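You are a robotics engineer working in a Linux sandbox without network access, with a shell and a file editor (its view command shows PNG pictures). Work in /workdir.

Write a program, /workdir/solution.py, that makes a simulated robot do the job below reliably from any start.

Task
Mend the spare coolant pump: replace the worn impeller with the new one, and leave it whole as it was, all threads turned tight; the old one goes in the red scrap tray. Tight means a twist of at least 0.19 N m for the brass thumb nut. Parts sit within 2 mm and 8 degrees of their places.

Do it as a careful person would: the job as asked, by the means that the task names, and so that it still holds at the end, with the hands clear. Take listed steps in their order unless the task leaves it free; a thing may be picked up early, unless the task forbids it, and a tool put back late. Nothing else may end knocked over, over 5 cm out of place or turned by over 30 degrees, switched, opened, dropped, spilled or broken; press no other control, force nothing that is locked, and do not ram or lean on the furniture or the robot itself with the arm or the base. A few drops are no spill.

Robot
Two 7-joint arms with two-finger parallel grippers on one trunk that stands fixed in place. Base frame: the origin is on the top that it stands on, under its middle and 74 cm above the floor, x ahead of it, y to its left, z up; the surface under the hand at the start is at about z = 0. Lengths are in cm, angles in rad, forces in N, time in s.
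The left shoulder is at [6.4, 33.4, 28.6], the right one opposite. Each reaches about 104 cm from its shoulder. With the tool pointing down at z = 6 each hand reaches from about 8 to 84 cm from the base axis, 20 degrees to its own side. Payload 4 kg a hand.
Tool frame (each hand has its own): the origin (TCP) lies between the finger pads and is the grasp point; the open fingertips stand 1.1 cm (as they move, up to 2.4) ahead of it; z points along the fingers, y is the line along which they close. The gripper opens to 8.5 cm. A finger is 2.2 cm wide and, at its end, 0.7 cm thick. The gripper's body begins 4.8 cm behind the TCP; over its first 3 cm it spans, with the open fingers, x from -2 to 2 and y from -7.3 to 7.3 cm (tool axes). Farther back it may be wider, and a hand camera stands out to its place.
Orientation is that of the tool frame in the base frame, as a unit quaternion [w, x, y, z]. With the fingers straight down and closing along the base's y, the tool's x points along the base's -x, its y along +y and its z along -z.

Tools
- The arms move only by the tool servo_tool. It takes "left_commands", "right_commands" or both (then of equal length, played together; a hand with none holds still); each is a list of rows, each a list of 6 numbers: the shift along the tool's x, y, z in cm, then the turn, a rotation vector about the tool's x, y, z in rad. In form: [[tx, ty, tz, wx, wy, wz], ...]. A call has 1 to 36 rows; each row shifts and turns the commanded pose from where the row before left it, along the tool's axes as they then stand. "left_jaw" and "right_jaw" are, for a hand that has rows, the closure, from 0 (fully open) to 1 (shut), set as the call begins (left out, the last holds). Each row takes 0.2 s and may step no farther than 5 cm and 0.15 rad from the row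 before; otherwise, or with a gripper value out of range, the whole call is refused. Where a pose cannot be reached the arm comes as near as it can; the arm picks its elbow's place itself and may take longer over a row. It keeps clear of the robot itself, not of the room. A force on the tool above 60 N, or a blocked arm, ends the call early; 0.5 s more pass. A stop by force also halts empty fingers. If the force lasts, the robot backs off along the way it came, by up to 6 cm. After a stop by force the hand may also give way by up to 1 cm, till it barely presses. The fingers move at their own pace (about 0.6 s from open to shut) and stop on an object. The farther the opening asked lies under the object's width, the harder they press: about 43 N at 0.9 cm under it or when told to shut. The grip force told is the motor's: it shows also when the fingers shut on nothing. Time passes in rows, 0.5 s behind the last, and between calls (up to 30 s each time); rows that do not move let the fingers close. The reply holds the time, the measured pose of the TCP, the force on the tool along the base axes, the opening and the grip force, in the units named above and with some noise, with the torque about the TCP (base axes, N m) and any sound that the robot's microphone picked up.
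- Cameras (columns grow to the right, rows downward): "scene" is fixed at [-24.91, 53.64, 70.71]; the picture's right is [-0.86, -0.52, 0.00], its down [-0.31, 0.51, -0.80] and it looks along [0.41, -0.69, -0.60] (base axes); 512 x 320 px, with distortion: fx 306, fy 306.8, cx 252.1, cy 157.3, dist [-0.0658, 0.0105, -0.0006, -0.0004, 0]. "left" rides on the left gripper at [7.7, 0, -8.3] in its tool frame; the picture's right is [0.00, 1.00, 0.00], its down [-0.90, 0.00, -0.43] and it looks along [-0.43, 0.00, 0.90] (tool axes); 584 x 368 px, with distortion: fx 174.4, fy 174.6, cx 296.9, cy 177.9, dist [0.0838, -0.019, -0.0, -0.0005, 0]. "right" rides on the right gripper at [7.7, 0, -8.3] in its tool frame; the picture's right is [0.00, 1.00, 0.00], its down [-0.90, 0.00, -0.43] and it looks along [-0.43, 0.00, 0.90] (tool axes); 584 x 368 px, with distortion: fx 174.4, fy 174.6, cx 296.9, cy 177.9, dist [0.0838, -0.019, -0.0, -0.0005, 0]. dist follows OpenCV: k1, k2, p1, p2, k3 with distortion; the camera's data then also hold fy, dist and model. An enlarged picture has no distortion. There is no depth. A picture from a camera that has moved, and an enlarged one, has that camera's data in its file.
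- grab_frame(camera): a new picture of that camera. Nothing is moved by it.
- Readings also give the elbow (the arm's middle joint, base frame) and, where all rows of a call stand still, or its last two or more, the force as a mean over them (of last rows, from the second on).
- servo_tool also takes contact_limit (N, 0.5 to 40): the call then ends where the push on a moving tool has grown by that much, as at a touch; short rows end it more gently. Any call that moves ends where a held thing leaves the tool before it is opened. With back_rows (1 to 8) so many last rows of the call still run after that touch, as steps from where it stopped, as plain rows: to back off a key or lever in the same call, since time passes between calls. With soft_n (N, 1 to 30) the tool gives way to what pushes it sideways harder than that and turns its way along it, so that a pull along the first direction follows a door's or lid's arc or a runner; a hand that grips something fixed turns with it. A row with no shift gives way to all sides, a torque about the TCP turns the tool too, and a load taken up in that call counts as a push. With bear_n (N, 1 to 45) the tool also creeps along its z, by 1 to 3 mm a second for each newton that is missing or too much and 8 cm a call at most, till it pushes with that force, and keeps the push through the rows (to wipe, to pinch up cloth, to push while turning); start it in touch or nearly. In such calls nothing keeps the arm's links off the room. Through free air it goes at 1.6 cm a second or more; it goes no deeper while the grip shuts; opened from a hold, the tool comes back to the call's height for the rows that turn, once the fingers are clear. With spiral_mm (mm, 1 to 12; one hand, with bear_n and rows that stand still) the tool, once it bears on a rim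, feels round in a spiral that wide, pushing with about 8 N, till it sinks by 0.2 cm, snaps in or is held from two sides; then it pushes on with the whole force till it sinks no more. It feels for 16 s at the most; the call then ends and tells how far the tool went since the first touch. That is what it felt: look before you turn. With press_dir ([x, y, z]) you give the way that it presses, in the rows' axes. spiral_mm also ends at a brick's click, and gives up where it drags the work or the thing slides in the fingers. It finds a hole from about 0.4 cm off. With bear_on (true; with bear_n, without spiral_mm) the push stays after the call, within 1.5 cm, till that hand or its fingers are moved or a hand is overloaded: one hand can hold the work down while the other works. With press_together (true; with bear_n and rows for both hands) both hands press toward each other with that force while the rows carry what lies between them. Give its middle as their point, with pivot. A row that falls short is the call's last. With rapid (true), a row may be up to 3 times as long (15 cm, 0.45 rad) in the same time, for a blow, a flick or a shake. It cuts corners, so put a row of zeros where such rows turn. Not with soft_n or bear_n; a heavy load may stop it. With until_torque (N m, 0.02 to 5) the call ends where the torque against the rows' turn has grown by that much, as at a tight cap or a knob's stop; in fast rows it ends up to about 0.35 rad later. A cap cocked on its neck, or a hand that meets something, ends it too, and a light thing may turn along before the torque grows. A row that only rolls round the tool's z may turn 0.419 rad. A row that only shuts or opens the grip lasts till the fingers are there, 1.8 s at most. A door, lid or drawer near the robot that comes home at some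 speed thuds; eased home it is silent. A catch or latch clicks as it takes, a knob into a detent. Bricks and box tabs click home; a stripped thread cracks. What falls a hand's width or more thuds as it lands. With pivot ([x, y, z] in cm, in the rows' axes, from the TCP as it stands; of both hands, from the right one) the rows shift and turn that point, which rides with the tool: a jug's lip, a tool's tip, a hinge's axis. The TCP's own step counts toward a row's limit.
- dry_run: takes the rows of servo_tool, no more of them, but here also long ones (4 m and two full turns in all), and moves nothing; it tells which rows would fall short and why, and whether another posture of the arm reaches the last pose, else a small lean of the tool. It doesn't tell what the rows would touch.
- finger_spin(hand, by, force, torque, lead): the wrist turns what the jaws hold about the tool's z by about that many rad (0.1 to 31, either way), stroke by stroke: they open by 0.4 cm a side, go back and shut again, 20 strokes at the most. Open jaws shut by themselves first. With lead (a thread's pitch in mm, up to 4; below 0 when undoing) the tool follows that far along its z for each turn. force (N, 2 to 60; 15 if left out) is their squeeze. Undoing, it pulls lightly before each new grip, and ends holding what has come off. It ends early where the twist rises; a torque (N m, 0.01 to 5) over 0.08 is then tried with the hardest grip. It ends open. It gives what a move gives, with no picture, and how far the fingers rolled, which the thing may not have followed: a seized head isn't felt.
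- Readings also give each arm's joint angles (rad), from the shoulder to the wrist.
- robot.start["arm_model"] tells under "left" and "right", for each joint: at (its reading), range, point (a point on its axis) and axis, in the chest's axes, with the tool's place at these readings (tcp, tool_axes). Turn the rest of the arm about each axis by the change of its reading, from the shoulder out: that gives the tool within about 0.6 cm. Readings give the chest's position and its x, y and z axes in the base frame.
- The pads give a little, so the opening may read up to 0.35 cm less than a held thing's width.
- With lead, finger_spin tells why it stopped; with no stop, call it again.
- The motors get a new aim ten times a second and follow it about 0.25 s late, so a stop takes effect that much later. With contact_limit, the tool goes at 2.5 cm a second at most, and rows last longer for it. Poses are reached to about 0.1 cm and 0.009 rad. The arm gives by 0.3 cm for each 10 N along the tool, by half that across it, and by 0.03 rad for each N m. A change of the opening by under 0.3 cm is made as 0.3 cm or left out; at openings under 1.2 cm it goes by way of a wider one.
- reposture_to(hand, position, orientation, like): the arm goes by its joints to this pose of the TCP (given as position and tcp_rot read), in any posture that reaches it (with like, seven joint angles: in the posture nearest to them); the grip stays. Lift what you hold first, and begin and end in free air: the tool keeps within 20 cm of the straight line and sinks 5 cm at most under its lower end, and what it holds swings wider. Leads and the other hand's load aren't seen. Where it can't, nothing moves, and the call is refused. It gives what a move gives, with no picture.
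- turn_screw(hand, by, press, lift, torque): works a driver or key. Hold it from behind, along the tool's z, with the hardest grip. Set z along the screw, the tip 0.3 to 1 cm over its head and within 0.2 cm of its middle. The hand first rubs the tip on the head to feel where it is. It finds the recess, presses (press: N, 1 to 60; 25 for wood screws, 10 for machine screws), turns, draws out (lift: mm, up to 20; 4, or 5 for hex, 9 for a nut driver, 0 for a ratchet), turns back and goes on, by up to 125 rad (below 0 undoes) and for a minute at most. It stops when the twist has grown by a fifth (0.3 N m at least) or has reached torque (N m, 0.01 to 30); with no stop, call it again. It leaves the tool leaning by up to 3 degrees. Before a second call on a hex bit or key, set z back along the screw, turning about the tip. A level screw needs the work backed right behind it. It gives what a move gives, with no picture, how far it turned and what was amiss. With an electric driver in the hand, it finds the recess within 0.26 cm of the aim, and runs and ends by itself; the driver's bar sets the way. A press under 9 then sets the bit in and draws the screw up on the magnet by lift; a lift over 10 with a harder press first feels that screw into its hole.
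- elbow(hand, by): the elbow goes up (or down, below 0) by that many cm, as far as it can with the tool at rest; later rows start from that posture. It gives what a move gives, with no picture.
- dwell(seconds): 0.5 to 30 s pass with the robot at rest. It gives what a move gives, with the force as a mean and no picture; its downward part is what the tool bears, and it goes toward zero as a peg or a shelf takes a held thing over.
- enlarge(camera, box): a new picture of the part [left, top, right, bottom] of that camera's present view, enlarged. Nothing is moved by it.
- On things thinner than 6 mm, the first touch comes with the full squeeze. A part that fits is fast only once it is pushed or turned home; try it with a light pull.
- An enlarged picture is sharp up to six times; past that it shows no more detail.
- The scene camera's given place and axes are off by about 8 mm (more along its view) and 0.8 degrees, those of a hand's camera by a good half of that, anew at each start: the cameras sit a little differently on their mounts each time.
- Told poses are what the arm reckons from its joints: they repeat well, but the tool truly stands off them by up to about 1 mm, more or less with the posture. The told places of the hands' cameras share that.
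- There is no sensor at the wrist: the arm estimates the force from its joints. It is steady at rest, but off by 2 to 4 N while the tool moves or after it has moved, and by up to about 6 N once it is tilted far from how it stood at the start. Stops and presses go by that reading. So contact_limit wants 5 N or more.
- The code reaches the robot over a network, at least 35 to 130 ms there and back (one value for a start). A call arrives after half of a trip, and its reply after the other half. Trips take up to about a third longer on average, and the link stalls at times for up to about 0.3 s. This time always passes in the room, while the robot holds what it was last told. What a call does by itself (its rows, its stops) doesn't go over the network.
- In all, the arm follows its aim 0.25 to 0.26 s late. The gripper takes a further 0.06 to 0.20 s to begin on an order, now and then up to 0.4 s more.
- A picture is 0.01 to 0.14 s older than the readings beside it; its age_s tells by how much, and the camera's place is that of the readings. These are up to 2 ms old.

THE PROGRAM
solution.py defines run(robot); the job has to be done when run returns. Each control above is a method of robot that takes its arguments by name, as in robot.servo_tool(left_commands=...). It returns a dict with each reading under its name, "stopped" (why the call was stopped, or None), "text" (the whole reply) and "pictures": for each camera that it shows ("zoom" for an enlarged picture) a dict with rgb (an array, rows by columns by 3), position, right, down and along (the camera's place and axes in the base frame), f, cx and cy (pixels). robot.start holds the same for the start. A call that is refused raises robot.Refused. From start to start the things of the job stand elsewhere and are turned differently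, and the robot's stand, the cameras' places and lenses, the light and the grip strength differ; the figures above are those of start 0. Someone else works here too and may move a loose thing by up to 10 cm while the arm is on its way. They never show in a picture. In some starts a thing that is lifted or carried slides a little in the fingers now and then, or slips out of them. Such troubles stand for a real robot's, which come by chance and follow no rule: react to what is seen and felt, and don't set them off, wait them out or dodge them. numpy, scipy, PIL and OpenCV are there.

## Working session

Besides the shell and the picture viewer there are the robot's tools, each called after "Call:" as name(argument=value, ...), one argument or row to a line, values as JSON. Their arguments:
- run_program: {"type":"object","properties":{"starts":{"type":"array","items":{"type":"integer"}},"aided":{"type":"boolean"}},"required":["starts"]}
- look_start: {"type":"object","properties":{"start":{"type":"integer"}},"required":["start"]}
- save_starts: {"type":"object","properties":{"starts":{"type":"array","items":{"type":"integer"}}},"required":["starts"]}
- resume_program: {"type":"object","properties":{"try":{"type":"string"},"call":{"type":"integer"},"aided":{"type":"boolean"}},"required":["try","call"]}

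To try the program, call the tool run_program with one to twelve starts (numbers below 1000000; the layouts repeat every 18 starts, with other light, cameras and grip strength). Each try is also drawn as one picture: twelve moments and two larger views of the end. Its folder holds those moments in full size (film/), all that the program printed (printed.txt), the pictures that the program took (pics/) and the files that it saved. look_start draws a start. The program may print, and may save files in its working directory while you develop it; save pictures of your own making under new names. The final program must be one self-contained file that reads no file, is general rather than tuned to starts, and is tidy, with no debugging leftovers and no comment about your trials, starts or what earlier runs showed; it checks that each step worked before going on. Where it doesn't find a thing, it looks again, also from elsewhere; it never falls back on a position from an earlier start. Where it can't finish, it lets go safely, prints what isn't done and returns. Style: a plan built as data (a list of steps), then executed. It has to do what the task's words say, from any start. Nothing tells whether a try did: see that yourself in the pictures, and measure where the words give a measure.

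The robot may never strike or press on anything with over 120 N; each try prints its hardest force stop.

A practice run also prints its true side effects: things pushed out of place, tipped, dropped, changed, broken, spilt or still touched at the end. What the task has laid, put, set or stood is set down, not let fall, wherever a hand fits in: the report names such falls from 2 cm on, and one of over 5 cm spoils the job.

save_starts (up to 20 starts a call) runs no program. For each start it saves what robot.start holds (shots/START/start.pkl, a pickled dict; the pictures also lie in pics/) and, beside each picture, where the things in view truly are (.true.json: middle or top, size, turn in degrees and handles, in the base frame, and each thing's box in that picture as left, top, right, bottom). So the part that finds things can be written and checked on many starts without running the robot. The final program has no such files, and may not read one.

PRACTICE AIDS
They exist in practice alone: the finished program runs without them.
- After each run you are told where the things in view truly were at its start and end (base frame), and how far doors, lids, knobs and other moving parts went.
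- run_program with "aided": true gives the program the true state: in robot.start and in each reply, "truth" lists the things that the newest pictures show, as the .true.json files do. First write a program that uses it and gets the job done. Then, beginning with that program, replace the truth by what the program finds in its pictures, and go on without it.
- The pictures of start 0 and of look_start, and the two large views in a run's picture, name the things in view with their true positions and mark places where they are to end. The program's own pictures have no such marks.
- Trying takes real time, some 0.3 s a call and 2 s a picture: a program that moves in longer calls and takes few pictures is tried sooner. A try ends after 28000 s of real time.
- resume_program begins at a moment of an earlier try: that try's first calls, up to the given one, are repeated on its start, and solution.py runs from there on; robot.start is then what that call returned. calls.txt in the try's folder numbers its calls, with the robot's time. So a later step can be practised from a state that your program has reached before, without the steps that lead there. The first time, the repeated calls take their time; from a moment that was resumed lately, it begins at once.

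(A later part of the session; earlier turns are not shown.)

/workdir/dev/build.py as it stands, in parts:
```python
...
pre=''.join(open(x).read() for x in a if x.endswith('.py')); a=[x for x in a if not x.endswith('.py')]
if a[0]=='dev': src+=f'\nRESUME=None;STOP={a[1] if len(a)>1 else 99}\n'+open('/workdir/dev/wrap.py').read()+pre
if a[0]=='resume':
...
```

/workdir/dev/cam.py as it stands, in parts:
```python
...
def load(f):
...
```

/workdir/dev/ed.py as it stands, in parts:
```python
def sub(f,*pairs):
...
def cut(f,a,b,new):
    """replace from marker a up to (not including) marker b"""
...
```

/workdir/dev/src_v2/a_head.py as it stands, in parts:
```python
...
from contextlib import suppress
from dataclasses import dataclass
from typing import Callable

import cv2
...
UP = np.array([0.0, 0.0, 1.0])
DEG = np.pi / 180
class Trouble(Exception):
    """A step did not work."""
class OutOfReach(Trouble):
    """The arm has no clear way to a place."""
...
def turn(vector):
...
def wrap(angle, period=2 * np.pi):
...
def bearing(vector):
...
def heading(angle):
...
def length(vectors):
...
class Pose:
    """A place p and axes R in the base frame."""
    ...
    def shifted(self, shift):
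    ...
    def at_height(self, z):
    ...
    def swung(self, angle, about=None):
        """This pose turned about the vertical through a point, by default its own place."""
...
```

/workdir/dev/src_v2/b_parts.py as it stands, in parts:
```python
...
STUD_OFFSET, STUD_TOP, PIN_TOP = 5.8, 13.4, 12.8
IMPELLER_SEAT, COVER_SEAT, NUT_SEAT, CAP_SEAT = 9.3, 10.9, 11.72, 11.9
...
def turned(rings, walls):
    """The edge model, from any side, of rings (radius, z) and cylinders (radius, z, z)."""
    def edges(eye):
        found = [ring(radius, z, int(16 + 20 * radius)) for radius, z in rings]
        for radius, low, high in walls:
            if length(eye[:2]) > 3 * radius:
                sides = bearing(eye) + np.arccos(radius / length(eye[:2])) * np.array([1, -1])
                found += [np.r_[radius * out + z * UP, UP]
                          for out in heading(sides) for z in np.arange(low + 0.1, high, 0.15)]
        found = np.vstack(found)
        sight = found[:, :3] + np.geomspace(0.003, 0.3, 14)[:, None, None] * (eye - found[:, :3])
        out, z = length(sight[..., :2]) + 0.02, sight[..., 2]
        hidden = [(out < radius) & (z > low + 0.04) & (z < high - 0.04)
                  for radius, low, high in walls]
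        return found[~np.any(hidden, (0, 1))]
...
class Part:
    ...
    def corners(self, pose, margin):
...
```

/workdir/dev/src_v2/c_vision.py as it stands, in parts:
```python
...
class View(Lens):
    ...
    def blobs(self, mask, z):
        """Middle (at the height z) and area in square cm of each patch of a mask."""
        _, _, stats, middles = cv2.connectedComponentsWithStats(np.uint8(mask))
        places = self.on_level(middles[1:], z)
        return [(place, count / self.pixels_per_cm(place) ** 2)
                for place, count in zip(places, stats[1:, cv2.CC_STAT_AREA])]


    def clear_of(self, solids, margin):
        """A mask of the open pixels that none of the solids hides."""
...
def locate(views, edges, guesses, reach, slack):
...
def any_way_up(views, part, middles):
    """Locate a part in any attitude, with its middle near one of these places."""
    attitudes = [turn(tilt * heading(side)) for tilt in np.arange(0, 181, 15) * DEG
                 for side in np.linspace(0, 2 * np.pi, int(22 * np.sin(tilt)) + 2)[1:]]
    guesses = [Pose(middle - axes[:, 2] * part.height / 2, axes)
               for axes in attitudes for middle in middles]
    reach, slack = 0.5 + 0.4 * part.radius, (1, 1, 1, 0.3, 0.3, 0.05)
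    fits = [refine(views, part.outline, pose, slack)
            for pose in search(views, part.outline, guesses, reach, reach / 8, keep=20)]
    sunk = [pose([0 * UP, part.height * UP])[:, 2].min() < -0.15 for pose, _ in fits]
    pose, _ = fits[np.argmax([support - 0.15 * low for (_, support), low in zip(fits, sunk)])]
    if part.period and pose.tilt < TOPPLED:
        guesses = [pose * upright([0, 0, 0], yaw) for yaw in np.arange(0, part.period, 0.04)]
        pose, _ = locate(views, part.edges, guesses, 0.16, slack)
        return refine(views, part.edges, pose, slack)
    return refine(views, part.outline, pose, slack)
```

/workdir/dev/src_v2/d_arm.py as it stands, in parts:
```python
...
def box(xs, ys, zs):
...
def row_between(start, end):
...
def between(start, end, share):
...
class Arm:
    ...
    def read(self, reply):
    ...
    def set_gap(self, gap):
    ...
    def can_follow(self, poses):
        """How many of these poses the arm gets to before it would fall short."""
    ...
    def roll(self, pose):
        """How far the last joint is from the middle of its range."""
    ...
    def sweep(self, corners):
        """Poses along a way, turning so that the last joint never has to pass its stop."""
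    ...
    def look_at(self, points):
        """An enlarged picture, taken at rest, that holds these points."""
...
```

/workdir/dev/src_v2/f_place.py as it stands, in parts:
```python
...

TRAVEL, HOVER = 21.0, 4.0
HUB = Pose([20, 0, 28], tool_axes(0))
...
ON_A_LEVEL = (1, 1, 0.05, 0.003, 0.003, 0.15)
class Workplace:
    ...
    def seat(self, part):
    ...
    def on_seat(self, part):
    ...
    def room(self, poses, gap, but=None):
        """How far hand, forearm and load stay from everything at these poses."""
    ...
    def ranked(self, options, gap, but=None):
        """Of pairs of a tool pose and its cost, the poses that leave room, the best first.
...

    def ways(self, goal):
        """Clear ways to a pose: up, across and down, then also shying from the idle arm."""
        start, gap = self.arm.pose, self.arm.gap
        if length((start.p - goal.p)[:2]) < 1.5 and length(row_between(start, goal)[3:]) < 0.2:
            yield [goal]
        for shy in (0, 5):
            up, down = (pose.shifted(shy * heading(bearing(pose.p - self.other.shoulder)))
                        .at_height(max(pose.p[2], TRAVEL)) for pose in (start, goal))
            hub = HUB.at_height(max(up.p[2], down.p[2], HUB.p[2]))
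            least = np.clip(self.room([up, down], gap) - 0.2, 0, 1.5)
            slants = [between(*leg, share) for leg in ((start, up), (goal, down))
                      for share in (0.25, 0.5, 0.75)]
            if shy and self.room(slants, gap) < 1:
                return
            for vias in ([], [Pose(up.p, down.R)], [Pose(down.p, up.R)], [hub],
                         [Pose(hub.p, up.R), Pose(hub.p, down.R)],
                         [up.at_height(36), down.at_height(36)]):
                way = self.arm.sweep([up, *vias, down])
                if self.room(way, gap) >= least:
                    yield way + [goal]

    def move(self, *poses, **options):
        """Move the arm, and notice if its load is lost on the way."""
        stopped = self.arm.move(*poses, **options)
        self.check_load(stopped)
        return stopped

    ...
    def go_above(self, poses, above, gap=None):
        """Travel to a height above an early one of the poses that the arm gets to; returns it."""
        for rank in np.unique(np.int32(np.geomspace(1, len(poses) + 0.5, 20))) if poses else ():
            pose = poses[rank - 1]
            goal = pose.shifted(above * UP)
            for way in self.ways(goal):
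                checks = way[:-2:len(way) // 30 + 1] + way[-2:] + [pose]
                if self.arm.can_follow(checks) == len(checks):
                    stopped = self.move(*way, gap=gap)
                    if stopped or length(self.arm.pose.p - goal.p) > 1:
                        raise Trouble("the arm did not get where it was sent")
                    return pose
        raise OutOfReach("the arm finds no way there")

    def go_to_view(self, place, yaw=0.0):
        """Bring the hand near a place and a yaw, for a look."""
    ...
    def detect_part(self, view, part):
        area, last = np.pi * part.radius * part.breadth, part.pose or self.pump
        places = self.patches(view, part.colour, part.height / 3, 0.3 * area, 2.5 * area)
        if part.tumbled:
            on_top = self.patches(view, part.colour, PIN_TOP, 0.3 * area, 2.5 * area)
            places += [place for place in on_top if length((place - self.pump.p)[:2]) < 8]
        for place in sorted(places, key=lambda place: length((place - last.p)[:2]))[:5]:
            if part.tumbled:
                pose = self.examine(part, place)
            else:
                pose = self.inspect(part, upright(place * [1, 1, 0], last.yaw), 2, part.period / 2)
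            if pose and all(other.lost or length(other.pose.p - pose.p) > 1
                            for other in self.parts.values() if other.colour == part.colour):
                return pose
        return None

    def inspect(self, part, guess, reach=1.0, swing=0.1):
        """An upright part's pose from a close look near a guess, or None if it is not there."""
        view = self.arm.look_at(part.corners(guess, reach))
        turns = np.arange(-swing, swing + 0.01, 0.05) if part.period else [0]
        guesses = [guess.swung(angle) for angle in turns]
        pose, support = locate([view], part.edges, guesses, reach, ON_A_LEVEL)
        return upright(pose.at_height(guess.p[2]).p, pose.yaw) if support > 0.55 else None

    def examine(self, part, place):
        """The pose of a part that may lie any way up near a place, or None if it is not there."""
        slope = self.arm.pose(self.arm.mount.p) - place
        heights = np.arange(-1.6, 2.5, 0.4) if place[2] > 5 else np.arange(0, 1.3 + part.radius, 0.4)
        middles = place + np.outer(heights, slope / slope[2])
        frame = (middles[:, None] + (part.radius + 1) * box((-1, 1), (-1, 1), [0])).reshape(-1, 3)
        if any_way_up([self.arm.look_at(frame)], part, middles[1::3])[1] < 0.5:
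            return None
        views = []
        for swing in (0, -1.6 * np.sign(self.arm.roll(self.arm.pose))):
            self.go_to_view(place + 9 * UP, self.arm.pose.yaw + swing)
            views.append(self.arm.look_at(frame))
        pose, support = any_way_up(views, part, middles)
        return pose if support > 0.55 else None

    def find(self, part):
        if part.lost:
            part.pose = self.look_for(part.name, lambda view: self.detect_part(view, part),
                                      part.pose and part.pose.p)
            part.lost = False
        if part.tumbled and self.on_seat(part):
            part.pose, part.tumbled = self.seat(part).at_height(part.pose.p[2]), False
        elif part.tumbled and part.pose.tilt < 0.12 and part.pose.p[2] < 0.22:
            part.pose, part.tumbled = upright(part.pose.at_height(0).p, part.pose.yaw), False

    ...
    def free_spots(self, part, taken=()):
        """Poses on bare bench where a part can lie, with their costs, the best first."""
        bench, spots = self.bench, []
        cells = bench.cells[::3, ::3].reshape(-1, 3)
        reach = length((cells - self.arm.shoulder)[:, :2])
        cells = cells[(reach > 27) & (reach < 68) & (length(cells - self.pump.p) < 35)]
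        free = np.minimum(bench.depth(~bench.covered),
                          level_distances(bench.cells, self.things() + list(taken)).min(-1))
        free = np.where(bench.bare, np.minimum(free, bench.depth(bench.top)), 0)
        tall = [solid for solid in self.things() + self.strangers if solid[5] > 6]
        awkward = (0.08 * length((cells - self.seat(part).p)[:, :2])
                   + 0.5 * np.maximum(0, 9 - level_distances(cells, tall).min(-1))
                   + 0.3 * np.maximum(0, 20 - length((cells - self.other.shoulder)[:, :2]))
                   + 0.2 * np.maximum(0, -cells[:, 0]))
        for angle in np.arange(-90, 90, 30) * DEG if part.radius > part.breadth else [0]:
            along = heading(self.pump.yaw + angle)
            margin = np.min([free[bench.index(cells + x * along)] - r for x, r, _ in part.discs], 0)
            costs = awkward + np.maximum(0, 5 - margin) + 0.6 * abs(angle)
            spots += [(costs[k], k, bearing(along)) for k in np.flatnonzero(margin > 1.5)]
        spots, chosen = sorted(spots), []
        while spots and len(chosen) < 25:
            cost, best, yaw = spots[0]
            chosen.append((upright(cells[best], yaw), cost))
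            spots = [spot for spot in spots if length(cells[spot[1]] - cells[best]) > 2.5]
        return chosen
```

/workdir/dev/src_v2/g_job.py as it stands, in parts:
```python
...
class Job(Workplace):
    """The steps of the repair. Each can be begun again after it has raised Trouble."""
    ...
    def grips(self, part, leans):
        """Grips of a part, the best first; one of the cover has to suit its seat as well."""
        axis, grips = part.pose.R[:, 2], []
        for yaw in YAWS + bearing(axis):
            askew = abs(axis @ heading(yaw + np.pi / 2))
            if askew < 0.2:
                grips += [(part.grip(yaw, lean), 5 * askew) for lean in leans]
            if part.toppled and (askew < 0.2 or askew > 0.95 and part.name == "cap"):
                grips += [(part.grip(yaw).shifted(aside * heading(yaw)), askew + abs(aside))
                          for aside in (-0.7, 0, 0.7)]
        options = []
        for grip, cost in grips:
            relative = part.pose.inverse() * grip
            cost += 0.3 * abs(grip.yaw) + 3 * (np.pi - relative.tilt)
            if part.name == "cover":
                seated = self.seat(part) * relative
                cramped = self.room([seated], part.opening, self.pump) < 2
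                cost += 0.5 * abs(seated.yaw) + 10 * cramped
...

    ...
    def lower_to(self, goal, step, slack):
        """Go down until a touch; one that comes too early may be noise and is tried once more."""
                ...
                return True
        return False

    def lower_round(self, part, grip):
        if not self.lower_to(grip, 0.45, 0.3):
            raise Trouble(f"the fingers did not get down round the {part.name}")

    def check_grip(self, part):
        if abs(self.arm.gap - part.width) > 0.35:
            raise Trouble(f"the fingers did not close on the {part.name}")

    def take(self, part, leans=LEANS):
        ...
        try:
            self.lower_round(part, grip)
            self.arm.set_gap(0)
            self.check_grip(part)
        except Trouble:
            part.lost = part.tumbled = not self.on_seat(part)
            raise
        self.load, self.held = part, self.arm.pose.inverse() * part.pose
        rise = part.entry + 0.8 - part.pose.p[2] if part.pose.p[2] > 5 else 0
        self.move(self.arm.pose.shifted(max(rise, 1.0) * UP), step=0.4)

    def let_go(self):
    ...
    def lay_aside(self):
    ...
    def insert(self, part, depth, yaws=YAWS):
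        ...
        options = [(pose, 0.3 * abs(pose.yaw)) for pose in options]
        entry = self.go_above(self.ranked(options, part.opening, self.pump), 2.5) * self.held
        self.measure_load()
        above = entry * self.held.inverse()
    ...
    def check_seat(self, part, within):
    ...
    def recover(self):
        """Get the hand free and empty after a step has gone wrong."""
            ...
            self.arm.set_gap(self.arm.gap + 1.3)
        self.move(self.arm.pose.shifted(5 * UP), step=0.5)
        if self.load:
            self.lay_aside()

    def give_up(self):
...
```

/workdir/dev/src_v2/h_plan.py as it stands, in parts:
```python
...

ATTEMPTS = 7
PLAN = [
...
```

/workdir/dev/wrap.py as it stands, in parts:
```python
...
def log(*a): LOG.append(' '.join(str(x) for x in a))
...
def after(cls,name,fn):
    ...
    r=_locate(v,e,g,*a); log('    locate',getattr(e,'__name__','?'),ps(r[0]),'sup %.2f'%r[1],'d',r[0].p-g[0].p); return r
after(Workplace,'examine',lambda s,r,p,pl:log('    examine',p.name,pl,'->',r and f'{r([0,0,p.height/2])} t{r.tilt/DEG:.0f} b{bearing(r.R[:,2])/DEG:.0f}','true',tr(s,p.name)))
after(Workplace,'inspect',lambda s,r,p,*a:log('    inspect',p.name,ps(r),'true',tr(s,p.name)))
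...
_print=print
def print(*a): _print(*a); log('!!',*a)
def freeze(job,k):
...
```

```bash
cd /workdir && python3 - <<'E'
exec(open('/workdir/dev/ed.py').read())
cut('f_place.py','    def ways(self, goal):','    def move(self, *poses, **options):','''    def off_pump(self, pose):
        return length(((pose * self.held).p - self.pump.p)[:2]) if self.load else np.inf

    def exits(self, pose, toward):
        """Poses for free travel that lie a clear, straight move from a pose, the best first.

        A load leaves the pump low and by a short way. Else the hand goes straight up, or it
        slants away from the idle arm or toward its own shoulder.
        """
        top, gap = pose.at_height(max(pose.p[2], TRAVEL)), self.arm.gap
        inward = heading(bearing(self.arm.shoulder - pose.p))
        ends = [top, top.shifted(5 * heading(bearing(pose.p - self.other.shoulder)))]
        ends += [top.shifted(d * inward).swung(-0.012 * d * self.arm.roll(pose)) for d in (5, 12)]
        if self.off_pump(pose) < 7 and pose.p[2] > STUD_TOP:
            off = (pose * self.held).at_height(0).p - self.pump.p
            out = bearing(off + 2 * heading(bearing(toward.p - self.pump.p)))
            ends[:0] = [pose.shifted((8.5 + self.load.breadth) * heading(out + aside) - off)
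                        for aside in (0, -0.8, 0.8)]
        least, shares = min(self.room([pose], gap) - 0.2, 0.3), np.linspace(0.1, 0.9, 9)
        return [end for end in ends if self.room([end], gap) > 0
                and self.room([between(pose, end, share) for share in shares], gap) >= least]

    def crossings(self, start, end):
        """Clear ways between two poses in free air; they carry no load over the pump."""
        hub = HUB.at_height(max(start.p[2], end.p[2], HUB.p[2]))
        least = np.clip(self.room([start, end], self.arm.gap) - 0.2, 0, 1.5)
        berth = min(self.off_pump(start), self.off_pump(end), 9) - 1
        detours = [[], [Pose(start.p, end.R)], [Pose(end.p, start.R)]]
        if self.load:
            middle = between(start, end, 0.5).p
            detours += [[Pose(self.pump.p + 13 * heading(side) + middle[2] * UP, axes)]
                        for side in (bearing(middle - self.pump.p), 0) for axes in (start.R, end.R)]
        detours += [[hub], [Pose(hub.p, start.R), Pose(hub.p, end.R)],
                    [start.at_height(36), end.at_height(36)]]
        for vias in detours:
            way = self.arm.sweep([start, *vias, end])
            if min(map(self.off_pump, way)) >= berth and self.room(way, self.arm.gap) >= least:
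                yield way[1:-1]

    def route(self, goal, then):
        """A clear way to a goal that the arm can follow, and on to the pose then; or None."""
        here, blocked = self.arm.pose, set()
        if length((here.p - goal.p)[:2]) < 1.5 and length(row_between(here, goal)[3:]) < 0.2:
            return [goal] if self.arm.can_follow([goal, then]) == 2 else None
        for start, end in product(self.exits(here, goal), self.exits(goal, here)):
            for way in self.crossings(start, end):
                if len(blocked) > 9 or blocked & {goal, then}:
                    return None
                if blocked & {start, end}:
                    break
                checks = [start, *way[::len(way) // 30 + 1], end, goal, then]
                count = self.arm.can_follow(checks)
                if count == len(checks):
                    return [start, *way, end, goal]
                blocked.add(checks[count])
        return None

''')
cut('f_place.py','''            goal = pose.shifted(above * UP)
            for way in self.ways(goal):''','''        raise OutOfReach("the arm finds no way there")''','''            way = self.route(pose.shifted(above * UP), pose)
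            if way:
                if self.move(*way, gap=gap) or length(self.arm.pose.p - way[-1].p) > 1:
                    raise Trouble("the arm did not get where it was sent")
                return pose
''')
sub('a_head.py','from dataclasses import dataclass\n','from dataclasses import dataclass\nfrom itertools import product\n')
sub('f_place.py','TRAVEL, HOVER = 21.0, 4.0','TRAVEL, HOVER, OVER_STUDS = 21.0, 4.0, STUD_TOP + 1.0',
'''            places += [place for place in on_top if length((place - self.pump.p)[:2]) < 8]
''','''            places += [place for place in on_top if length((place - self.pump.p)[:2]) < 8]
            if length((last.p - self.seat(part).p)[:2]) < 4:
                places.append(self.seat(part).at_height(PIN_TOP).p)
''',
'''        heights = np.arange(-1.6, 2.5, 0.4) if place[2] > 5 else np.arange(0, 1.3 + part.radius, 0.4)
        middles = place + np.outer(heights, slope / slope[2])
''','''        low, high = (-2.4, 2.5) if place[2] > 5 else (0, 1.3 + part.breadth)
        middles = place + np.outer(np.arange(low, high, 0.4), slope / slope[2])
''',
'''        view = self.arm.look_at(part.corners(guess, reach))
''','''        def edges(eye):
            model = part.edges(eye)
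            return model[(guess.p[2] < 5) | (guess.p[2] + model[:, 2] > COVER_SEAT)]

        view = self.arm.look_at(part.corners(guess, reach))
''','locate([view], part.edges, guesses, reach, ON_A_LEVEL)','locate([view], edges, guesses, reach, ON_A_LEVEL)',
'part.pose.tilt < 0.12 and part.pose.p[2] < 0.22','part.pose.tilt < 0.2 and part.pose.p[2] < 0.22',
'''        cells = cells[(reach > 27) & (reach < 68) & (length(cells - self.pump.p) < 35)]
''','''        handy = (reach > 27) & (reach < 68) & (length(cells - self.pump.p) < 35)
        cells, reach = cells[handy], reach[handy]
''',
'''        awkward = (0.08 * length((cells - self.seat(part).p)[:, :2])
''','''        awkward = (0.12 * length((cells - self.seat(part).p)[:, :2])
                   + 0.1 * np.maximum(0, reach - 62)
''')
sub('c_vision.py','''    attitudes = [turn(tilt * heading(side)) for tilt in np.arange(0, 181, 15) * DEG
''','''    most = 45 if part.name == "cover" else 180
    attitudes = [turn(tilt * heading(side)) for tilt in np.arange(0, most + 1, 15) * DEG
''','''stats[1:, cv2.CC_STAT_AREA])]


    def clear_of''','''stats[1:, cv2.CC_STAT_AREA])]

    def clear_of''')
cut('g_job.py','''            if part.toppled and (askew < 0.2''','''        options = []
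        for grip, cost in grips:''','''            if part.tumbled and (askew < 0.6 or part.name == "cap"):
                cost = askew + 3 * np.sin(2 * np.arcsin(min(askew, 1)))
                grips += [(part.grip(yaw) * Pose(shift), cost + abs(shift[0]) - 3 * shift[2])
                          for shift in box((-0.7, 0, 0.7), [0], (0, -0.35, -0.7))]
''')
sub('g_job.py','''        if abs(self.arm.gap - part.width) > 0.35:
''','''        if abs(self.arm.gap - part.width) > 0.35:
            part.lost = part.tumbled = True
''','''        if not self.lower_to(grip, 0.45, 0.3):
''','''        if not self.lower_to(grip, 0.45, 0.3):
            part.lost = part.tumbled = True
''','''        try:
            self.lower_round(part, grip)
            self.arm.set_gap(0)
            self.check_grip(part)
        except Trouble:
            part.lost = part.tumbled = not self.on_seat(part)
            raise
''','''        self.lower_round(part, grip)
        self.arm.set_gap(0)
        self.check_grip(part)
''','rise = part.entry + 0.8 - part.pose.p[2]','rise = OVER_STUDS - part.pose.p[2]',
'''        entry = self.go_above(self.ranked(options, part.opening, self.pump), 2.5) * self.held
''','''        options = self.ranked(options, part.opening, self.pump)
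        entry = self.go_above(options, OVER_STUDS - entry.p[2]) * self.held
''')
E
sed -n '/def insert/,/def press_home/p' src/g_job.py
```

```text
    def insert(self, part, depth, yaws=YAWS):
        """Bring the load over its pin or studs and down until its underside is at depth."""
        self.make_way(self.seat(part).p)
        entry = self.seat(part).at_height(part.entry + 0.3)
        if part.period:
            turns = [0] if part.name == "cover" else np.arange(4) * part.period
        else:
            turns = np.array(yaws) - (entry * self.held.inverse()).yaw
        options = [entry.swung(a) * self.held.inverse() for a in turns]
        options = [(pose, 0.3 * abs(pose.yaw)) for pose in options]
        options = self.ranked(options, part.opening, self.pump)
        entry = self.go_above(options, OVER_STUDS - entry.p[2]) * self.held
        self.measure_load()
        above = entry * self.held.inverse()
        self.move(above)
        goal = above.shifted((depth - entry.p[2]) * UP)
        if not self.lower_to(goal.shifted(-0.3 * UP), 0.15, 0.55):
            self.move(wait=3, bear_n=12, spiral_mm=3, press_dir=(-UP @ self.arm.pose.R).tolist())
        if self.arm.pose.p[2] > goal.p[2] + 0.25:
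            raise Trouble(f"the {part.name} does not go down")

    def fetch(self, part, lean=0.0):
        """Take a part; one that only a strongly leaning hand reaches is first laid nearer."""
        self.put_on_bench(part)
        try:
            self.take(part, (lean,))
        except OutOfReach:
            self.take(part)
            self.lay_aside()
            self.put_on_bench(part)
            self.take(part, (lean,))

    def check_seat(self, part, within):
        seen = self.inspect(part, self.seat(part), 0.5)
        if not seen or length(seen.p - self.seat(part).p) > within:
            part.lost = part.tumbled = True
            raise Trouble(f"the {part.name} is not on its seat")
        part.pose = self.seat(part)

    def fit(self, part):
        self.find(part)
        if not self.on_seat(part):
            self.fetch(part)
            self.insert(part, part.seat[2])
            self.let_go()
            self.check_seat(part, 0.3)

    def press_home(self, part):
```

```bash
cd /workdir && python3 - <<'E'
exec(open('/workdir/dev/ed.py').read())
sub('g_job.py','''            self.let_go()
            self.check_seat(part, 0.3)
''','''            self.let_go()
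        self.check_seat(part, 0.3)
''','''        self.move(self.arm.pose.shifted(5 * UP), step=0.5)
        if self.load:
            self.lay_aside()
''','''        if self.arm.pose.p[2] < 32:
            self.move(self.arm.pose.shifted(5 * UP), step=0.5)
        if self.load:
            self.lay_aside()
''')
cut('h_plan.py','''        try:
            action(''','''    return False''','''        try:
            if job.failures:
                job.recover()
            action(job, *(job.parts[name] for name in names))
            return True
        except (Trouble, job.arm.robot.Refused) as trouble:
            print(f"{title}: {trouble}")
''')
sub('h_plan.py','ATTEMPTS = 7','ATTEMPTS = 8')
s=open('dev/wrap.py').read()
s=s.replace("after(Workplace,'examine'","""_any=any_way_up
def any_way_up(v,p,m):
    r=_any(v,p,m); log('    any',len(v),p.name,r[0]([0,0,p.height/2]),'t%.0f sup %.2f'%(r[0].tilt/DEG,r[1])); return r
after(Workplace,'examine'""",1)
# cut hopeless practice runs short
s=s.replace("def print(*a): _print(*a); log('!!',*a)","""NOWHERE=[]
def print(*a):
    _print(*a); log('!!',*a)
    if 'nowhere' in str(a):
        NOWHERE.append(1)
        if len(NOWHERE)==2: raise RuntimeError('cut short')""")
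open('dev/wrap.py','w').write(s)
E
cat > /tmp/plan_test.py <<'E'
# offline: first view from every saved start, with a fake robot that accepts every dry run
exec(open('/workdir/dev/ov.py').read())
import time
class R:
    Refused=RuntimeError
    def dry_run(s,**k): return {'text':'every row is in reach'}
for f in sorted(glob.glob('/workdir/shots/*/start.pkl'),key=lambda f:int(f.split('/')[-2])):
    r=R(); r.start=pickle.load(open(f,'rb')); j=Job(r); out=[]
    def mv(*w,**k): out.append(w); j.arm.pose=w[-1]
    j.move=mv; side=np.sign(j.other.shoulder[1]); p0=j.arm.pose.p; t=time.time()
    try: j.go_to_view(np.array([24,8*side,42.]),0); print(f.split('/')[-2],p0,out[0][0].p,len(out[0]),out[0][-1].p,'%.0f %.1fs'%(out[0][-1].yaw/DEG,time.time()-t))
    except Trouble as e: print(f,e)
E
python3 /tmp/plan_test.py
```

```text
0 [45.64 -5.57 36.46] [45.64 -5.57 36.46] 27 [22. -4. 42.] 0 0.1s
1 [37.54  1.35 30.06] [37.54  1.35 30.06] 27 [22.  4. 42.] 0 0.1s
2 [37.56 -1.29 30.03] [37.56 -1.29 30.03] 27 [22.  4. 42.] 0 0.1s
3 [45.94 -2.66 40.86] [45.94 -2.66 40.86] 27 [22. -4. 42.] 0 0.1s
4 [53.92 -6.64 30.01] [44.673  1.008 30.01 ] 24 [22. -4. 42.] 0 0.1s
5 [45.42 -7.06 41.95] [41.912 -3.497 41.95 ] 26 [22. -4. 42.] 0 0.1s
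6 [37.29  5.   30.03] [37.29  5.   30.03] 27 [22.  4. 42.] 0 0.1s
7 [37.56 -2.61 29.96] [37.56 -2.61 29.96] 27 [22.  4. 42.] 0 0.1s
8 [45.96 -1.08 36.09] [45.96 -1.08 36.09] 27 [22. -4. 42.] 0 0.1s
9 [54.32 -1.07 30.06] [44.513  5.845 30.06 ] 24 [22. -4. 42.] 0 0.1s
10 [37.62  1.5  30.03] [37.62  1.5  30.03] 27 [22.  4. 42.] 0 0.1s
11 [45.79 -4.52 38.88] [45.79 -4.52 38.88] 27 [22.  4. 42.] 0 0.1s
12 [37.41  4.41 35.57] [37.41  4.41 35.57] 27 [22.  4. 42.] 0 0.1s
13 [37.33  4.97 32.81] [37.33  4.97 32.81] 27 [22.  4. 42.] 0 0.1s
14 [45.28 -7.95 36.46] [45.28 -7.95 36.46] 27 [22.  4. 42.] 0 0.1s
15 [37.11  6.26 42.72] [37.11  6.26 42.72] 27 [22.  4. 42.] 0 0.1s
16 [37.52  2.08 32.35] [37.52  2.08 32.35] 27 [22.  4. 42.] 0 0.1s
17 [36.42 -9.38 35.3 ] [36.42 -9.38 35.3 ] 27 [22.  4. 42.] 0 0.1s
18 [54.31 -1.36 33.8 ] [44.53   5.593 33.8  ] 24 [22. -4. 42.] 0 0.1s
19 [37.53  2.55 29.99] [37.53  2.55 29.99] 27 [22.  4. 42.] 0 0.1s
30 [36.97  7.08 41.29] [36.97  7.08 41.29] 27 [22.  4. 42.] 0 0.1s
48 [37.59  0.68 30.02] [37.59  0.68 30.02] 27 [22.  4. 42.] 0 0.1s
1001 [45.92 -1.88 36.22] [45.92 -1.88 36.22] 27 [22.  4. 42.] 0 0.1s
1002 [37.45  3.76 32.63] [37.45  3.76 32.63] 27 [22.  4. 42.] 0 0.1s
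500003 [37.19 -5.6  39.64] [37.19 -5.6  39.64] 27 [22.  4. 42.] 0 0.1s
```

```bash
cd /workdir && python3 dev/build.py dev
```

```text
(no output)
```

Call:
run_program(
  starts=[24,66,27,23,34,32,33,35,36,25,28,21],
  aided=true,
)

```text
start 24: the program ran to its end; ended at 414 s after 206 calls; force stops 0; side effects: pump nut on the floor; picture: runs/033_start24/film.png
truly, at the start (base frame, cm): new impeller middle [19.4, 39.4, 1.3], turned -81.0 degrees; pump cover middle [8.8, 10.0, 12.7], turned 90.0 degrees; brass thumb nut middle [8.8, 4.2, 12.5], turned 90.0 degrees; brass thumb nut middle [8.8, 15.8, 12.5], turned 90.0 degrees; red scrap tray top [6.4, -15.1, 0.4], turned 101.0 degrees
truly, at the end (base frame, cm): new impeller middle [19.4, 39.4, 1.3], turned -81.0 degrees; pump cover middle [8.8, 10.0, 12.7], turned 90.0 degrees; brass thumb nut middle [18.0, -1.4, 0.8], turned 45.0 degrees; brass thumb nut middle [63.2, 69.3, -73.2], turned -71.0 degrees; red scrap tray top [6.4, -15.1, 0.4], turned 101.0 degrees
unscrew the far nut: the far nut slipped out of the fingers
unscrew the far nut: the far nut is nowhere to be seen
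unscrew the far nut: the far nut is nowhere to be seen
  part.pose = self.look_for(part.name, lambda view: self.detect_part(view, part),
                              part.pose and part.pose.p)
  File "solution.py", line 954, in look_for
    raise Trouble(f"the {name} is nowhere to be seen")
<run_path>.Trouble: the far nut is nowhere to be seen
During handling of the above exception, another exception occurred:
Traceback (most recent call last):
  File "solution.py", line 1621, in run
    if not carry_out(job,*PLAN[k]): print('GAVE UP at',k); break
  File "solution.py", line 1529, in carry_out
    print(f"{title}: {trouble}")
  File "solution.py", line 1595, in print
    if len(NOWHERE)==2: raise RuntimeError('cut short')
RuntimeError: cut short

start 66: the program ran to its end; ended at 1002 s after 459 calls; force stops 0; side effects: none; picture: runs/033_start66/film.png
truly, at the start (base frame, cm): new impeller middle [23.4, 55.1, 1.3], turned 110.0 degrees; pump cover middle [13.8, 20.0, 12.7], turned 90.0 degrees; brass thumb nut middle [13.8, 14.2, 12.5], turned 90.0 degrees; brass thumb nut middle [13.8, 25.8, 12.5], turned 90.0 degrees; red scrap tray top [18.7, -5.3, 0.4], turned 61.0 degrees
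truly, at the end (base frame, cm): new impeller middle [13.8, 20.0, 10.6], turned -90.0 degrees; pump cover middle [13.8, 20.1, 12.7], turned 90.0 degrees; brass thumb nut middle [13.8, 14.2, 12.4], turned 18.0 degrees; brass thumb nut middle [13.8, 25.8, 12.4], turned 133.0 degrees; worn impeller middle [18.9, -4.5, 1.7], turned 90.0 degrees; red scrap tray top [18.7, -5.3, 0.4], turned 61.0 degrees; red scrap tray middle [18.7, -5.3, 1.5], turned 61.0 degrees
press the shaft cap home: the cap is not home
done

start 27: the program ran to its end; ended at 756 s after 370 calls; force stops 0; side effects: none; picture: runs/033_start27/film.png
truly, at the start (base frame, cm): new impeller middle [7.5, -23.2, 1.3], turned 144.0 degrees; pump cover middle [11.2, -10.0, 12.7], turned -90.0 degrees; brass thumb nut middle [11.2, -4.2, 12.5], turned -90.0 degrees; brass thumb nut middle [11.2, -15.8, 12.5], turned -90.0 degrees; red scrap tray top [17.6, 15.3, 0.4], turned -111.0 degrees; leaflet middle [30.8, -41.3, 13.3], turned -99.0 degrees
truly, at the end (base frame, cm): new impeller middle [11.2, -10.0, 10.6], turned 89.0 degrees; pump cover middle [11.2, -10.1, 12.7], turned -90.0 degrees; brass thumb nut middle [11.2, -4.2, 12.6], turned 34.0 degrees; brass thumb nut middle [11.2, -15.8, 12.4], turned -13.0 degrees; worn impeller middle [18.7, 15.3, 1.7], turned -120.0 degrees; red scrap tray top [17.6, 15.3, 0.4], turned -111.0 degrees; red scrap tray middle [17.6, 15.3, 1.5], turned -111.0 degrees
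put on the cover: the cover has shifted in the fingers
done

start 23: the program ran to its end; ended at 730 s after 342 calls; force stops 0; side effects: none; picture: runs/033_start23/film.png
truly, at the start (base frame, cm): new impeller middle [18.1, -29.4, 1.3], turned -167.0 degrees; pump cover middle [11.2, -10.0, 12.7], turned -90.0 degrees; brass thumb nut middle [11.2, -4.2, 12.5], turned -90.0 degrees; brass thumb nut middle [11.2, -15.8, 12.5], turned -90.0 degrees; red scrap tray top [6.9, 17.8, 0.4], turned -95.0 degrees; leaflet middle [42.7, -35.4, 13.3], turned -72.0 degrees
truly, at the end (base frame, cm): new impeller middle [11.2, -10.0, 10.6], turned 180.0 degrees; pump cover middle [11.2, -10.1, 12.7], turned -90.0 degrees; brass thumb nut middle [11.2, -4.2, 12.4], turned 0.0 degrees; brass thumb nut middle [11.2, -15.8, 12.4], turned -22.0 degrees; worn impeller middle [7.5, 17.8, 1.7], turned -150.0 degrees; red scrap tray top [6.9, 17.8, 0.4], turned -95.0 degrees; red scrap tray middle [6.9, 17.8, 1.5], turned -95.0 degrees
done

start 34: the program ran to its end; ended at 804 s after 387 calls; force stops 0; side effects: none; picture: runs/033_start34/film.png
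truly, at the start (base frame, cm): new impeller middle [23.4, 35.9, 1.3], turned 172.0 degrees; pump cover middle [13.8, 15.0, 12.7], turned 90.0 degrees; brass thumb nut middle [13.8, 9.2, 12.5], turned 90.0 degrees; brass thumb nut middle [13.8, 20.8, 12.5], turned 90.0 degrees; red scrap tray top [18.5, -9.6, 0.4], turned 62.0 degrees; red scrap tray middle [18.5, -9.6, 1.5], turned 62.0 degrees
truly, at the end (base frame, cm): new impeller middle [13.8, 15.0, 10.6], turned -90.0 degrees; pump cover middle [13.8, 15.0, 12.7], turned 90.0 degrees; brass thumb nut middle [13.8, 9.2, 12.4], turned 5.0 degrees; brass thumb nut middle [13.8, 20.8, 12.4], turned 57.0 degrees; worn impeller middle [18.5, -9.4, 1.7], turned 85.0 degrees; red scrap tray top [18.5, -9.6, 0.4], turned 62.0 degrees; red scrap tray middle [18.5, -9.6, 1.5], turned 62.0 degrees
done

start 32: the program ran to its end; ended at 808 s after 370 calls; force stops 0; side effects: none; picture: runs/033_start32/film.png
truly, at the start (base frame, cm): new impeller middle [18.2, 22.9, 1.3], turned 50.0 degrees; pump cover middle [13.8, 5.0, 12.7], turned 90.0 degrees; brass thumb nut middle [13.8, -0.8, 12.5], turned 90.0 degrees; brass thumb nut middle [13.8, 10.8, 12.5], turned 90.0 degrees; red scrap tray top [20.3, -15.5, 0.4], turned 93.0 degrees; red scrap tray middle [20.3, -15.5, 1.5], turned 93.0 degrees
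truly, at the end (base frame, cm): pump cover middle [13.8, 5.1, 12.7], turned 90.0 degrees; brass thumb nut middle [13.8, -0.8, 12.4], turned 12.0 degrees; brass thumb nut middle [13.8, 10.8, 12.4], turned 18.0 degrees; worn impeller middle [20.8, -14.5, 1.7], turned 91.0 degrees; red scrap tray top [20.3, -15.5, 0.4], turned 93.0 degrees; red scrap tray middle [20.3, -15.5, 1.5], turned 93.0 degrees
done

start 33: the program ran to its end; ended at 640 s after 345 calls; force stops 0; side effects: pump nut on the floor; picture: runs/033_start33/film.png
truly, at the start (base frame, cm): new impeller middle [22.6, 28.1, 1.3], turned 41.0 degrees; pump cover middle [13.8, 15.0, 12.7], turned 90.0 degrees; brass thumb nut middle [13.8, 9.2, 12.5], turned 90.0 degrees; brass thumb nut middle [13.8, 20.8, 12.5], turned 90.0 degrees; red scrap tray top [17.1, -10.3, 0.4], turned 112.0 degrees
truly, at the end (base frame, cm): new impeller middle [13.8, 15.0, 10.6], turned 90.0 degrees; pump cover middle [13.8, 15.0, 12.7], turned 90.0 degrees; white shaft cap middle [13.8, 15.0, 12.6], turned 90.0 degrees; brass thumb nut middle [24.0, 4.5, 0.8], turned 32.0 degrees; worn impeller middle [17.2, -9.5, 1.7], turned 90.0 degrees; red scrap tray top [17.1, -10.3, 0.4], turned 112.0 degrees; red scrap tray middle [17.1, -10.3, 1.5], turned 112.0 degrees; leaflet middle [-16.5, 34.4, 13.3], turned 104.0 degrees
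screw the far nut tight: the far nut slipped out of the fingers
screw the far nut tight: the far nut is nowhere to be seen
screw the far nut tight: the far nut is nowhere to be seen
  part.pose = self.look_for(part.name, lambda view: self.detect_part(view, part),
                              part.pose and part.pose.p)
  File "solution.py", line 954, in look_for
    raise Trouble(f"the {name} is nowhere to be seen")
<run_path>.Trouble: the far nut is nowhere to be seen
During handling of the above exception, another exception occurred:
Traceback (most recent call last):
  File "solution.py", line 1621, in run
    if not carry_out(job,*PLAN[k]): print('GAVE UP at',k); break
  File "solution.py", line 1529, in carry_out
    print(f"{title}: {trouble}")
  File "solution.py", line 1595, in print
    if len(NOWHERE)==2: raise RuntimeError('cut short')
RuntimeError: cut short

start 35: the program ran to its end; ended at 771 s after 347 calls; force stops 0; side effects: none; picture: runs/033_start35/film.png
truly, at the start (base frame, cm): new impeller middle [17.5, 19.6, 1.3], turned 158.0 degrees; pump cover middle [13.8, 5.0, 12.7], turned 90.0 degrees; brass thumb nut middle [13.8, -0.8, 12.5], turned 90.0 degrees; brass thumb nut middle [13.8, 10.8, 12.5], turned 90.0 degrees; red scrap tray top [17.8, -18.5, 0.4], turned 72.0 degrees; red scrap tray middle [17.8, -18.5, 1.5], turned 72.0 degrees
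truly, at the end (base frame, cm): new impeller middle [13.8, 5.0, 10.6], turned -180.0 degrees; pump cover middle [13.8, 4.9, 12.7], turned 90.0 degrees; brass thumb nut middle [13.8, -0.8, 12.4], turned 14.0 degrees; brass thumb nut middle [13.8, 10.8, 12.4], turned 3.0 degrees; worn impeller middle [18.1, -18.5, 1.7], turned 119.0 degrees; red scrap tray top [17.8, -18.5, 0.4], turned 72.0 degrees; red scrap tray middle [17.8, -18.5, 1.5], turned 72.0 degrees
done

start 36: the program ran to its end; ended at 745 s after 348 calls; force stops 0; side effects: none; picture: runs/033_start36/film.png
truly, at the start (base frame, cm): new impeller middle [15.1, -25.6, 1.3], turned 58.0 degrees; pump cover middle [11.2, -10.0, 12.7], turned -90.0 degrees; brass thumb nut middle [11.2, -4.2, 12.5], turned -90.0 degrees; brass thumb nut middle [11.2, -15.8, 12.5], turned -90.0 degrees; red scrap tray top [9.3, 17.2, 0.4], turned -83.0 degrees; leaflet middle [41.6, -38.2, 13.3], turned -105.0 degrees
truly, at the end (base frame, cm): new impeller middle [11.2, -10.0, 10.6], turned 89.0 degrees; pump cover middle [11.2, -10.1, 12.7], turned -90.0 degrees; brass thumb nut middle [11.2, -4.2, 12.4], turned -7.0 degrees; brass thumb nut middle [11.2, -15.8, 12.4], turned -19.0 degrees; worn impeller middle [10.2, 17.0, 1.7], turned -150.0 degrees; red scrap tray top [9.3, 17.2, 0.4], turned -83.0 degrees; red scrap tray middle [9.3, 17.2, 1.5], turned -83.0 degrees
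done

start 25: the program ran to its end; ended at 442 s after 230 calls; force stops 0; side effects: pump cover is still touched; picture: runs/033_start25/film.png
truly, at the start (base frame, cm): new impeller middle [16.5, -4.8, 1.3], turned -36.0 degrees; pump cover middle [8.8, 10.0, 12.7], turned 90.0 degrees; brass thumb nut middle [8.8, 4.2, 12.5], turned 90.0 degrees; brass thumb nut middle [8.8, 15.8, 12.5], turned 90.0 degrees; red scrap tray top [1.0, -16.2, 0.4], turned 59.0 degrees
truly, at the end (base frame, cm): new impeller middle [16.5, -4.8, 1.3], turned -36.0 degrees; pump cover middle [7.9, 21.7, 11.7], turned -81.0 degrees; white shaft cap middle [8.8, 10.0, 12.6], turned 90.0 degrees; brass thumb nut middle [21.0, 17.9, 0.8], turned 45.0 degrees; brass thumb nut middle [19.5, 25.6, 0.8], turned 29.0 degrees; worn impeller middle [8.8, 10.0, 10.6], turned 90.0 degrees; red scrap tray top [1.0, -16.2, 0.4], turned 59.0 degrees
lift off the cover: the cover slipped out of the fingers
lift off the cover: the cover is nowhere to be seen
lift off the cover: the cover is nowhere to be seen
    part.pose = self.look_for(part.name, lambda view: self.detect_part(view, part),
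                              part.pose and part.pose.p)
  File "solution.py", line 954, in look_for
    raise Trouble(f"the {name} is nowhere to be seen")
<run_path>.Trouble: the cover is nowhere to be seen
During handling of the above exception, another exception occurred:
Traceback (most recent call last):
  File "solution.py", line 1621, in run
    if not carry_out(job,*PLAN[k]): print('GAVE UP at',k); break
  File "solution.py", line 1529, in carry_out
    print(f"{title}: {trouble}")
  File "solution.py", line 1595, in print
    if len(NOWHERE)==2: raise RuntimeError('cut short')
RuntimeError: cut short

start 28: the program ran to its end; ended at 779 s after 369 calls; force stops 0; side effects: none; picture: runs/033_start28/film.png
truly, at the start (base frame, cm): new impeller middle [17.7, 32.1, 1.3], turned 112.0 degrees; pump cover middle [13.8, 15.0, 12.7], turned 90.0 degrees; brass thumb nut middle [13.8, 9.2, 12.5], turned 90.0 degrees; brass thumb nut middle [13.8, 20.8, 12.5], turned 90.0 degrees; red scrap tray top [4.3, -16.3, 0.4], turned 78.0 degrees
truly, at the end (base frame, cm): new impeller middle [13.8, 15.0, 10.6], turned 90.0 degrees; pump cover middle [13.8, 15.1, 12.7], turned 90.0 degrees; brass thumb nut middle [13.8, 9.2, 12.4], turned 17.0 degrees; brass thumb nut middle [13.8, 20.8, 12.4], turned 61.0 degrees; worn impeller middle [4.2, -16.1, 1.7], turned 120.0 degrees; red scrap tray top [4.3, -16.3, 0.4], turned 78.0 degrees; red scrap tray middle [4.3, -16.3, 1.5], turned 78.0 degrees
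done

start 21: the program ran to its end; ended at 467 s after 264 calls; force stops 0; side effects: none; picture: runs/033_start21/film.png
truly, at the start (base frame, cm): new impeller middle [25.8, -10.8, 1.3], turned 50.0 degrees; pump cover middle [11.2, -10.0, 12.7], turned -90.0 degrees; brass thumb nut middle [11.2, -4.2, 12.5], turned -90.0 degrees; brass thumb nut middle [11.2, -15.8, 12.5], turned -90.0 degrees; red scrap tray top [21.3, 13.5, 0.4], turned -96.0 degrees; leaflet middle [32.9, -43.3, 13.3], turned -88.0 degrees; small blue bin middle [52.2, 36.0, 5.0], turned -86.0 degrees
truly, at the end (base frame, cm): new impeller middle [26.0, -10.9, 1.3], turned 50.0 degrees; pump cover middle [23.4, -6.5, 1.8], turned -164.0 degrees; white shaft cap middle [11.2, -10.0, 12.6], turned -90.0 degrees; brass thumb nut middle [24.2, -1.5, 0.8], turned 23.0 degrees; brass thumb nut middle [0.1, -19.5, 0.8], turned 19.0 degrees; worn impeller middle [11.2, -10.0, 10.6], turned -90.0 degrees; red scrap tray top [21.3, 13.5, 0.4], turned -96.0 degrees; small blue bin middle [52.2, 36.0, 5.0], turned -86.0 degrees; red scrap tray middle [21.3, 13.5, 1.5], turned -96.0 degrees
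lift off the cover: the cover slipped out of the fingers
lift off the cover: the cover is nowhere to be seen
lift off the cover: the cover is nowhere to be seen
    part.pose = self.look_for(part.name, lambda view: self.detect_part(view, part),
                              part.pose and part.pose.p)
  File "solution.py", line 954, in look_for
    raise Trouble(f"the {name} is nowhere to be seen")
<run_path>.Trouble: the cover is nowhere to be seen
During handling of the above exception, another exception occurred:
Traceback (most recent call last):
  File "solution.py", line 1621, in run
    if not carry_out(job,*PLAN[k]): print('GAVE UP at',k); break
  File "solution.py", line 1529, in carry_out
    print(f"{title}: {trouble}")
  File "solution.py", line 1595, in print
    if len(NOWHERE)==2: raise RuntimeError('cut short')
RuntimeError: cut short
```

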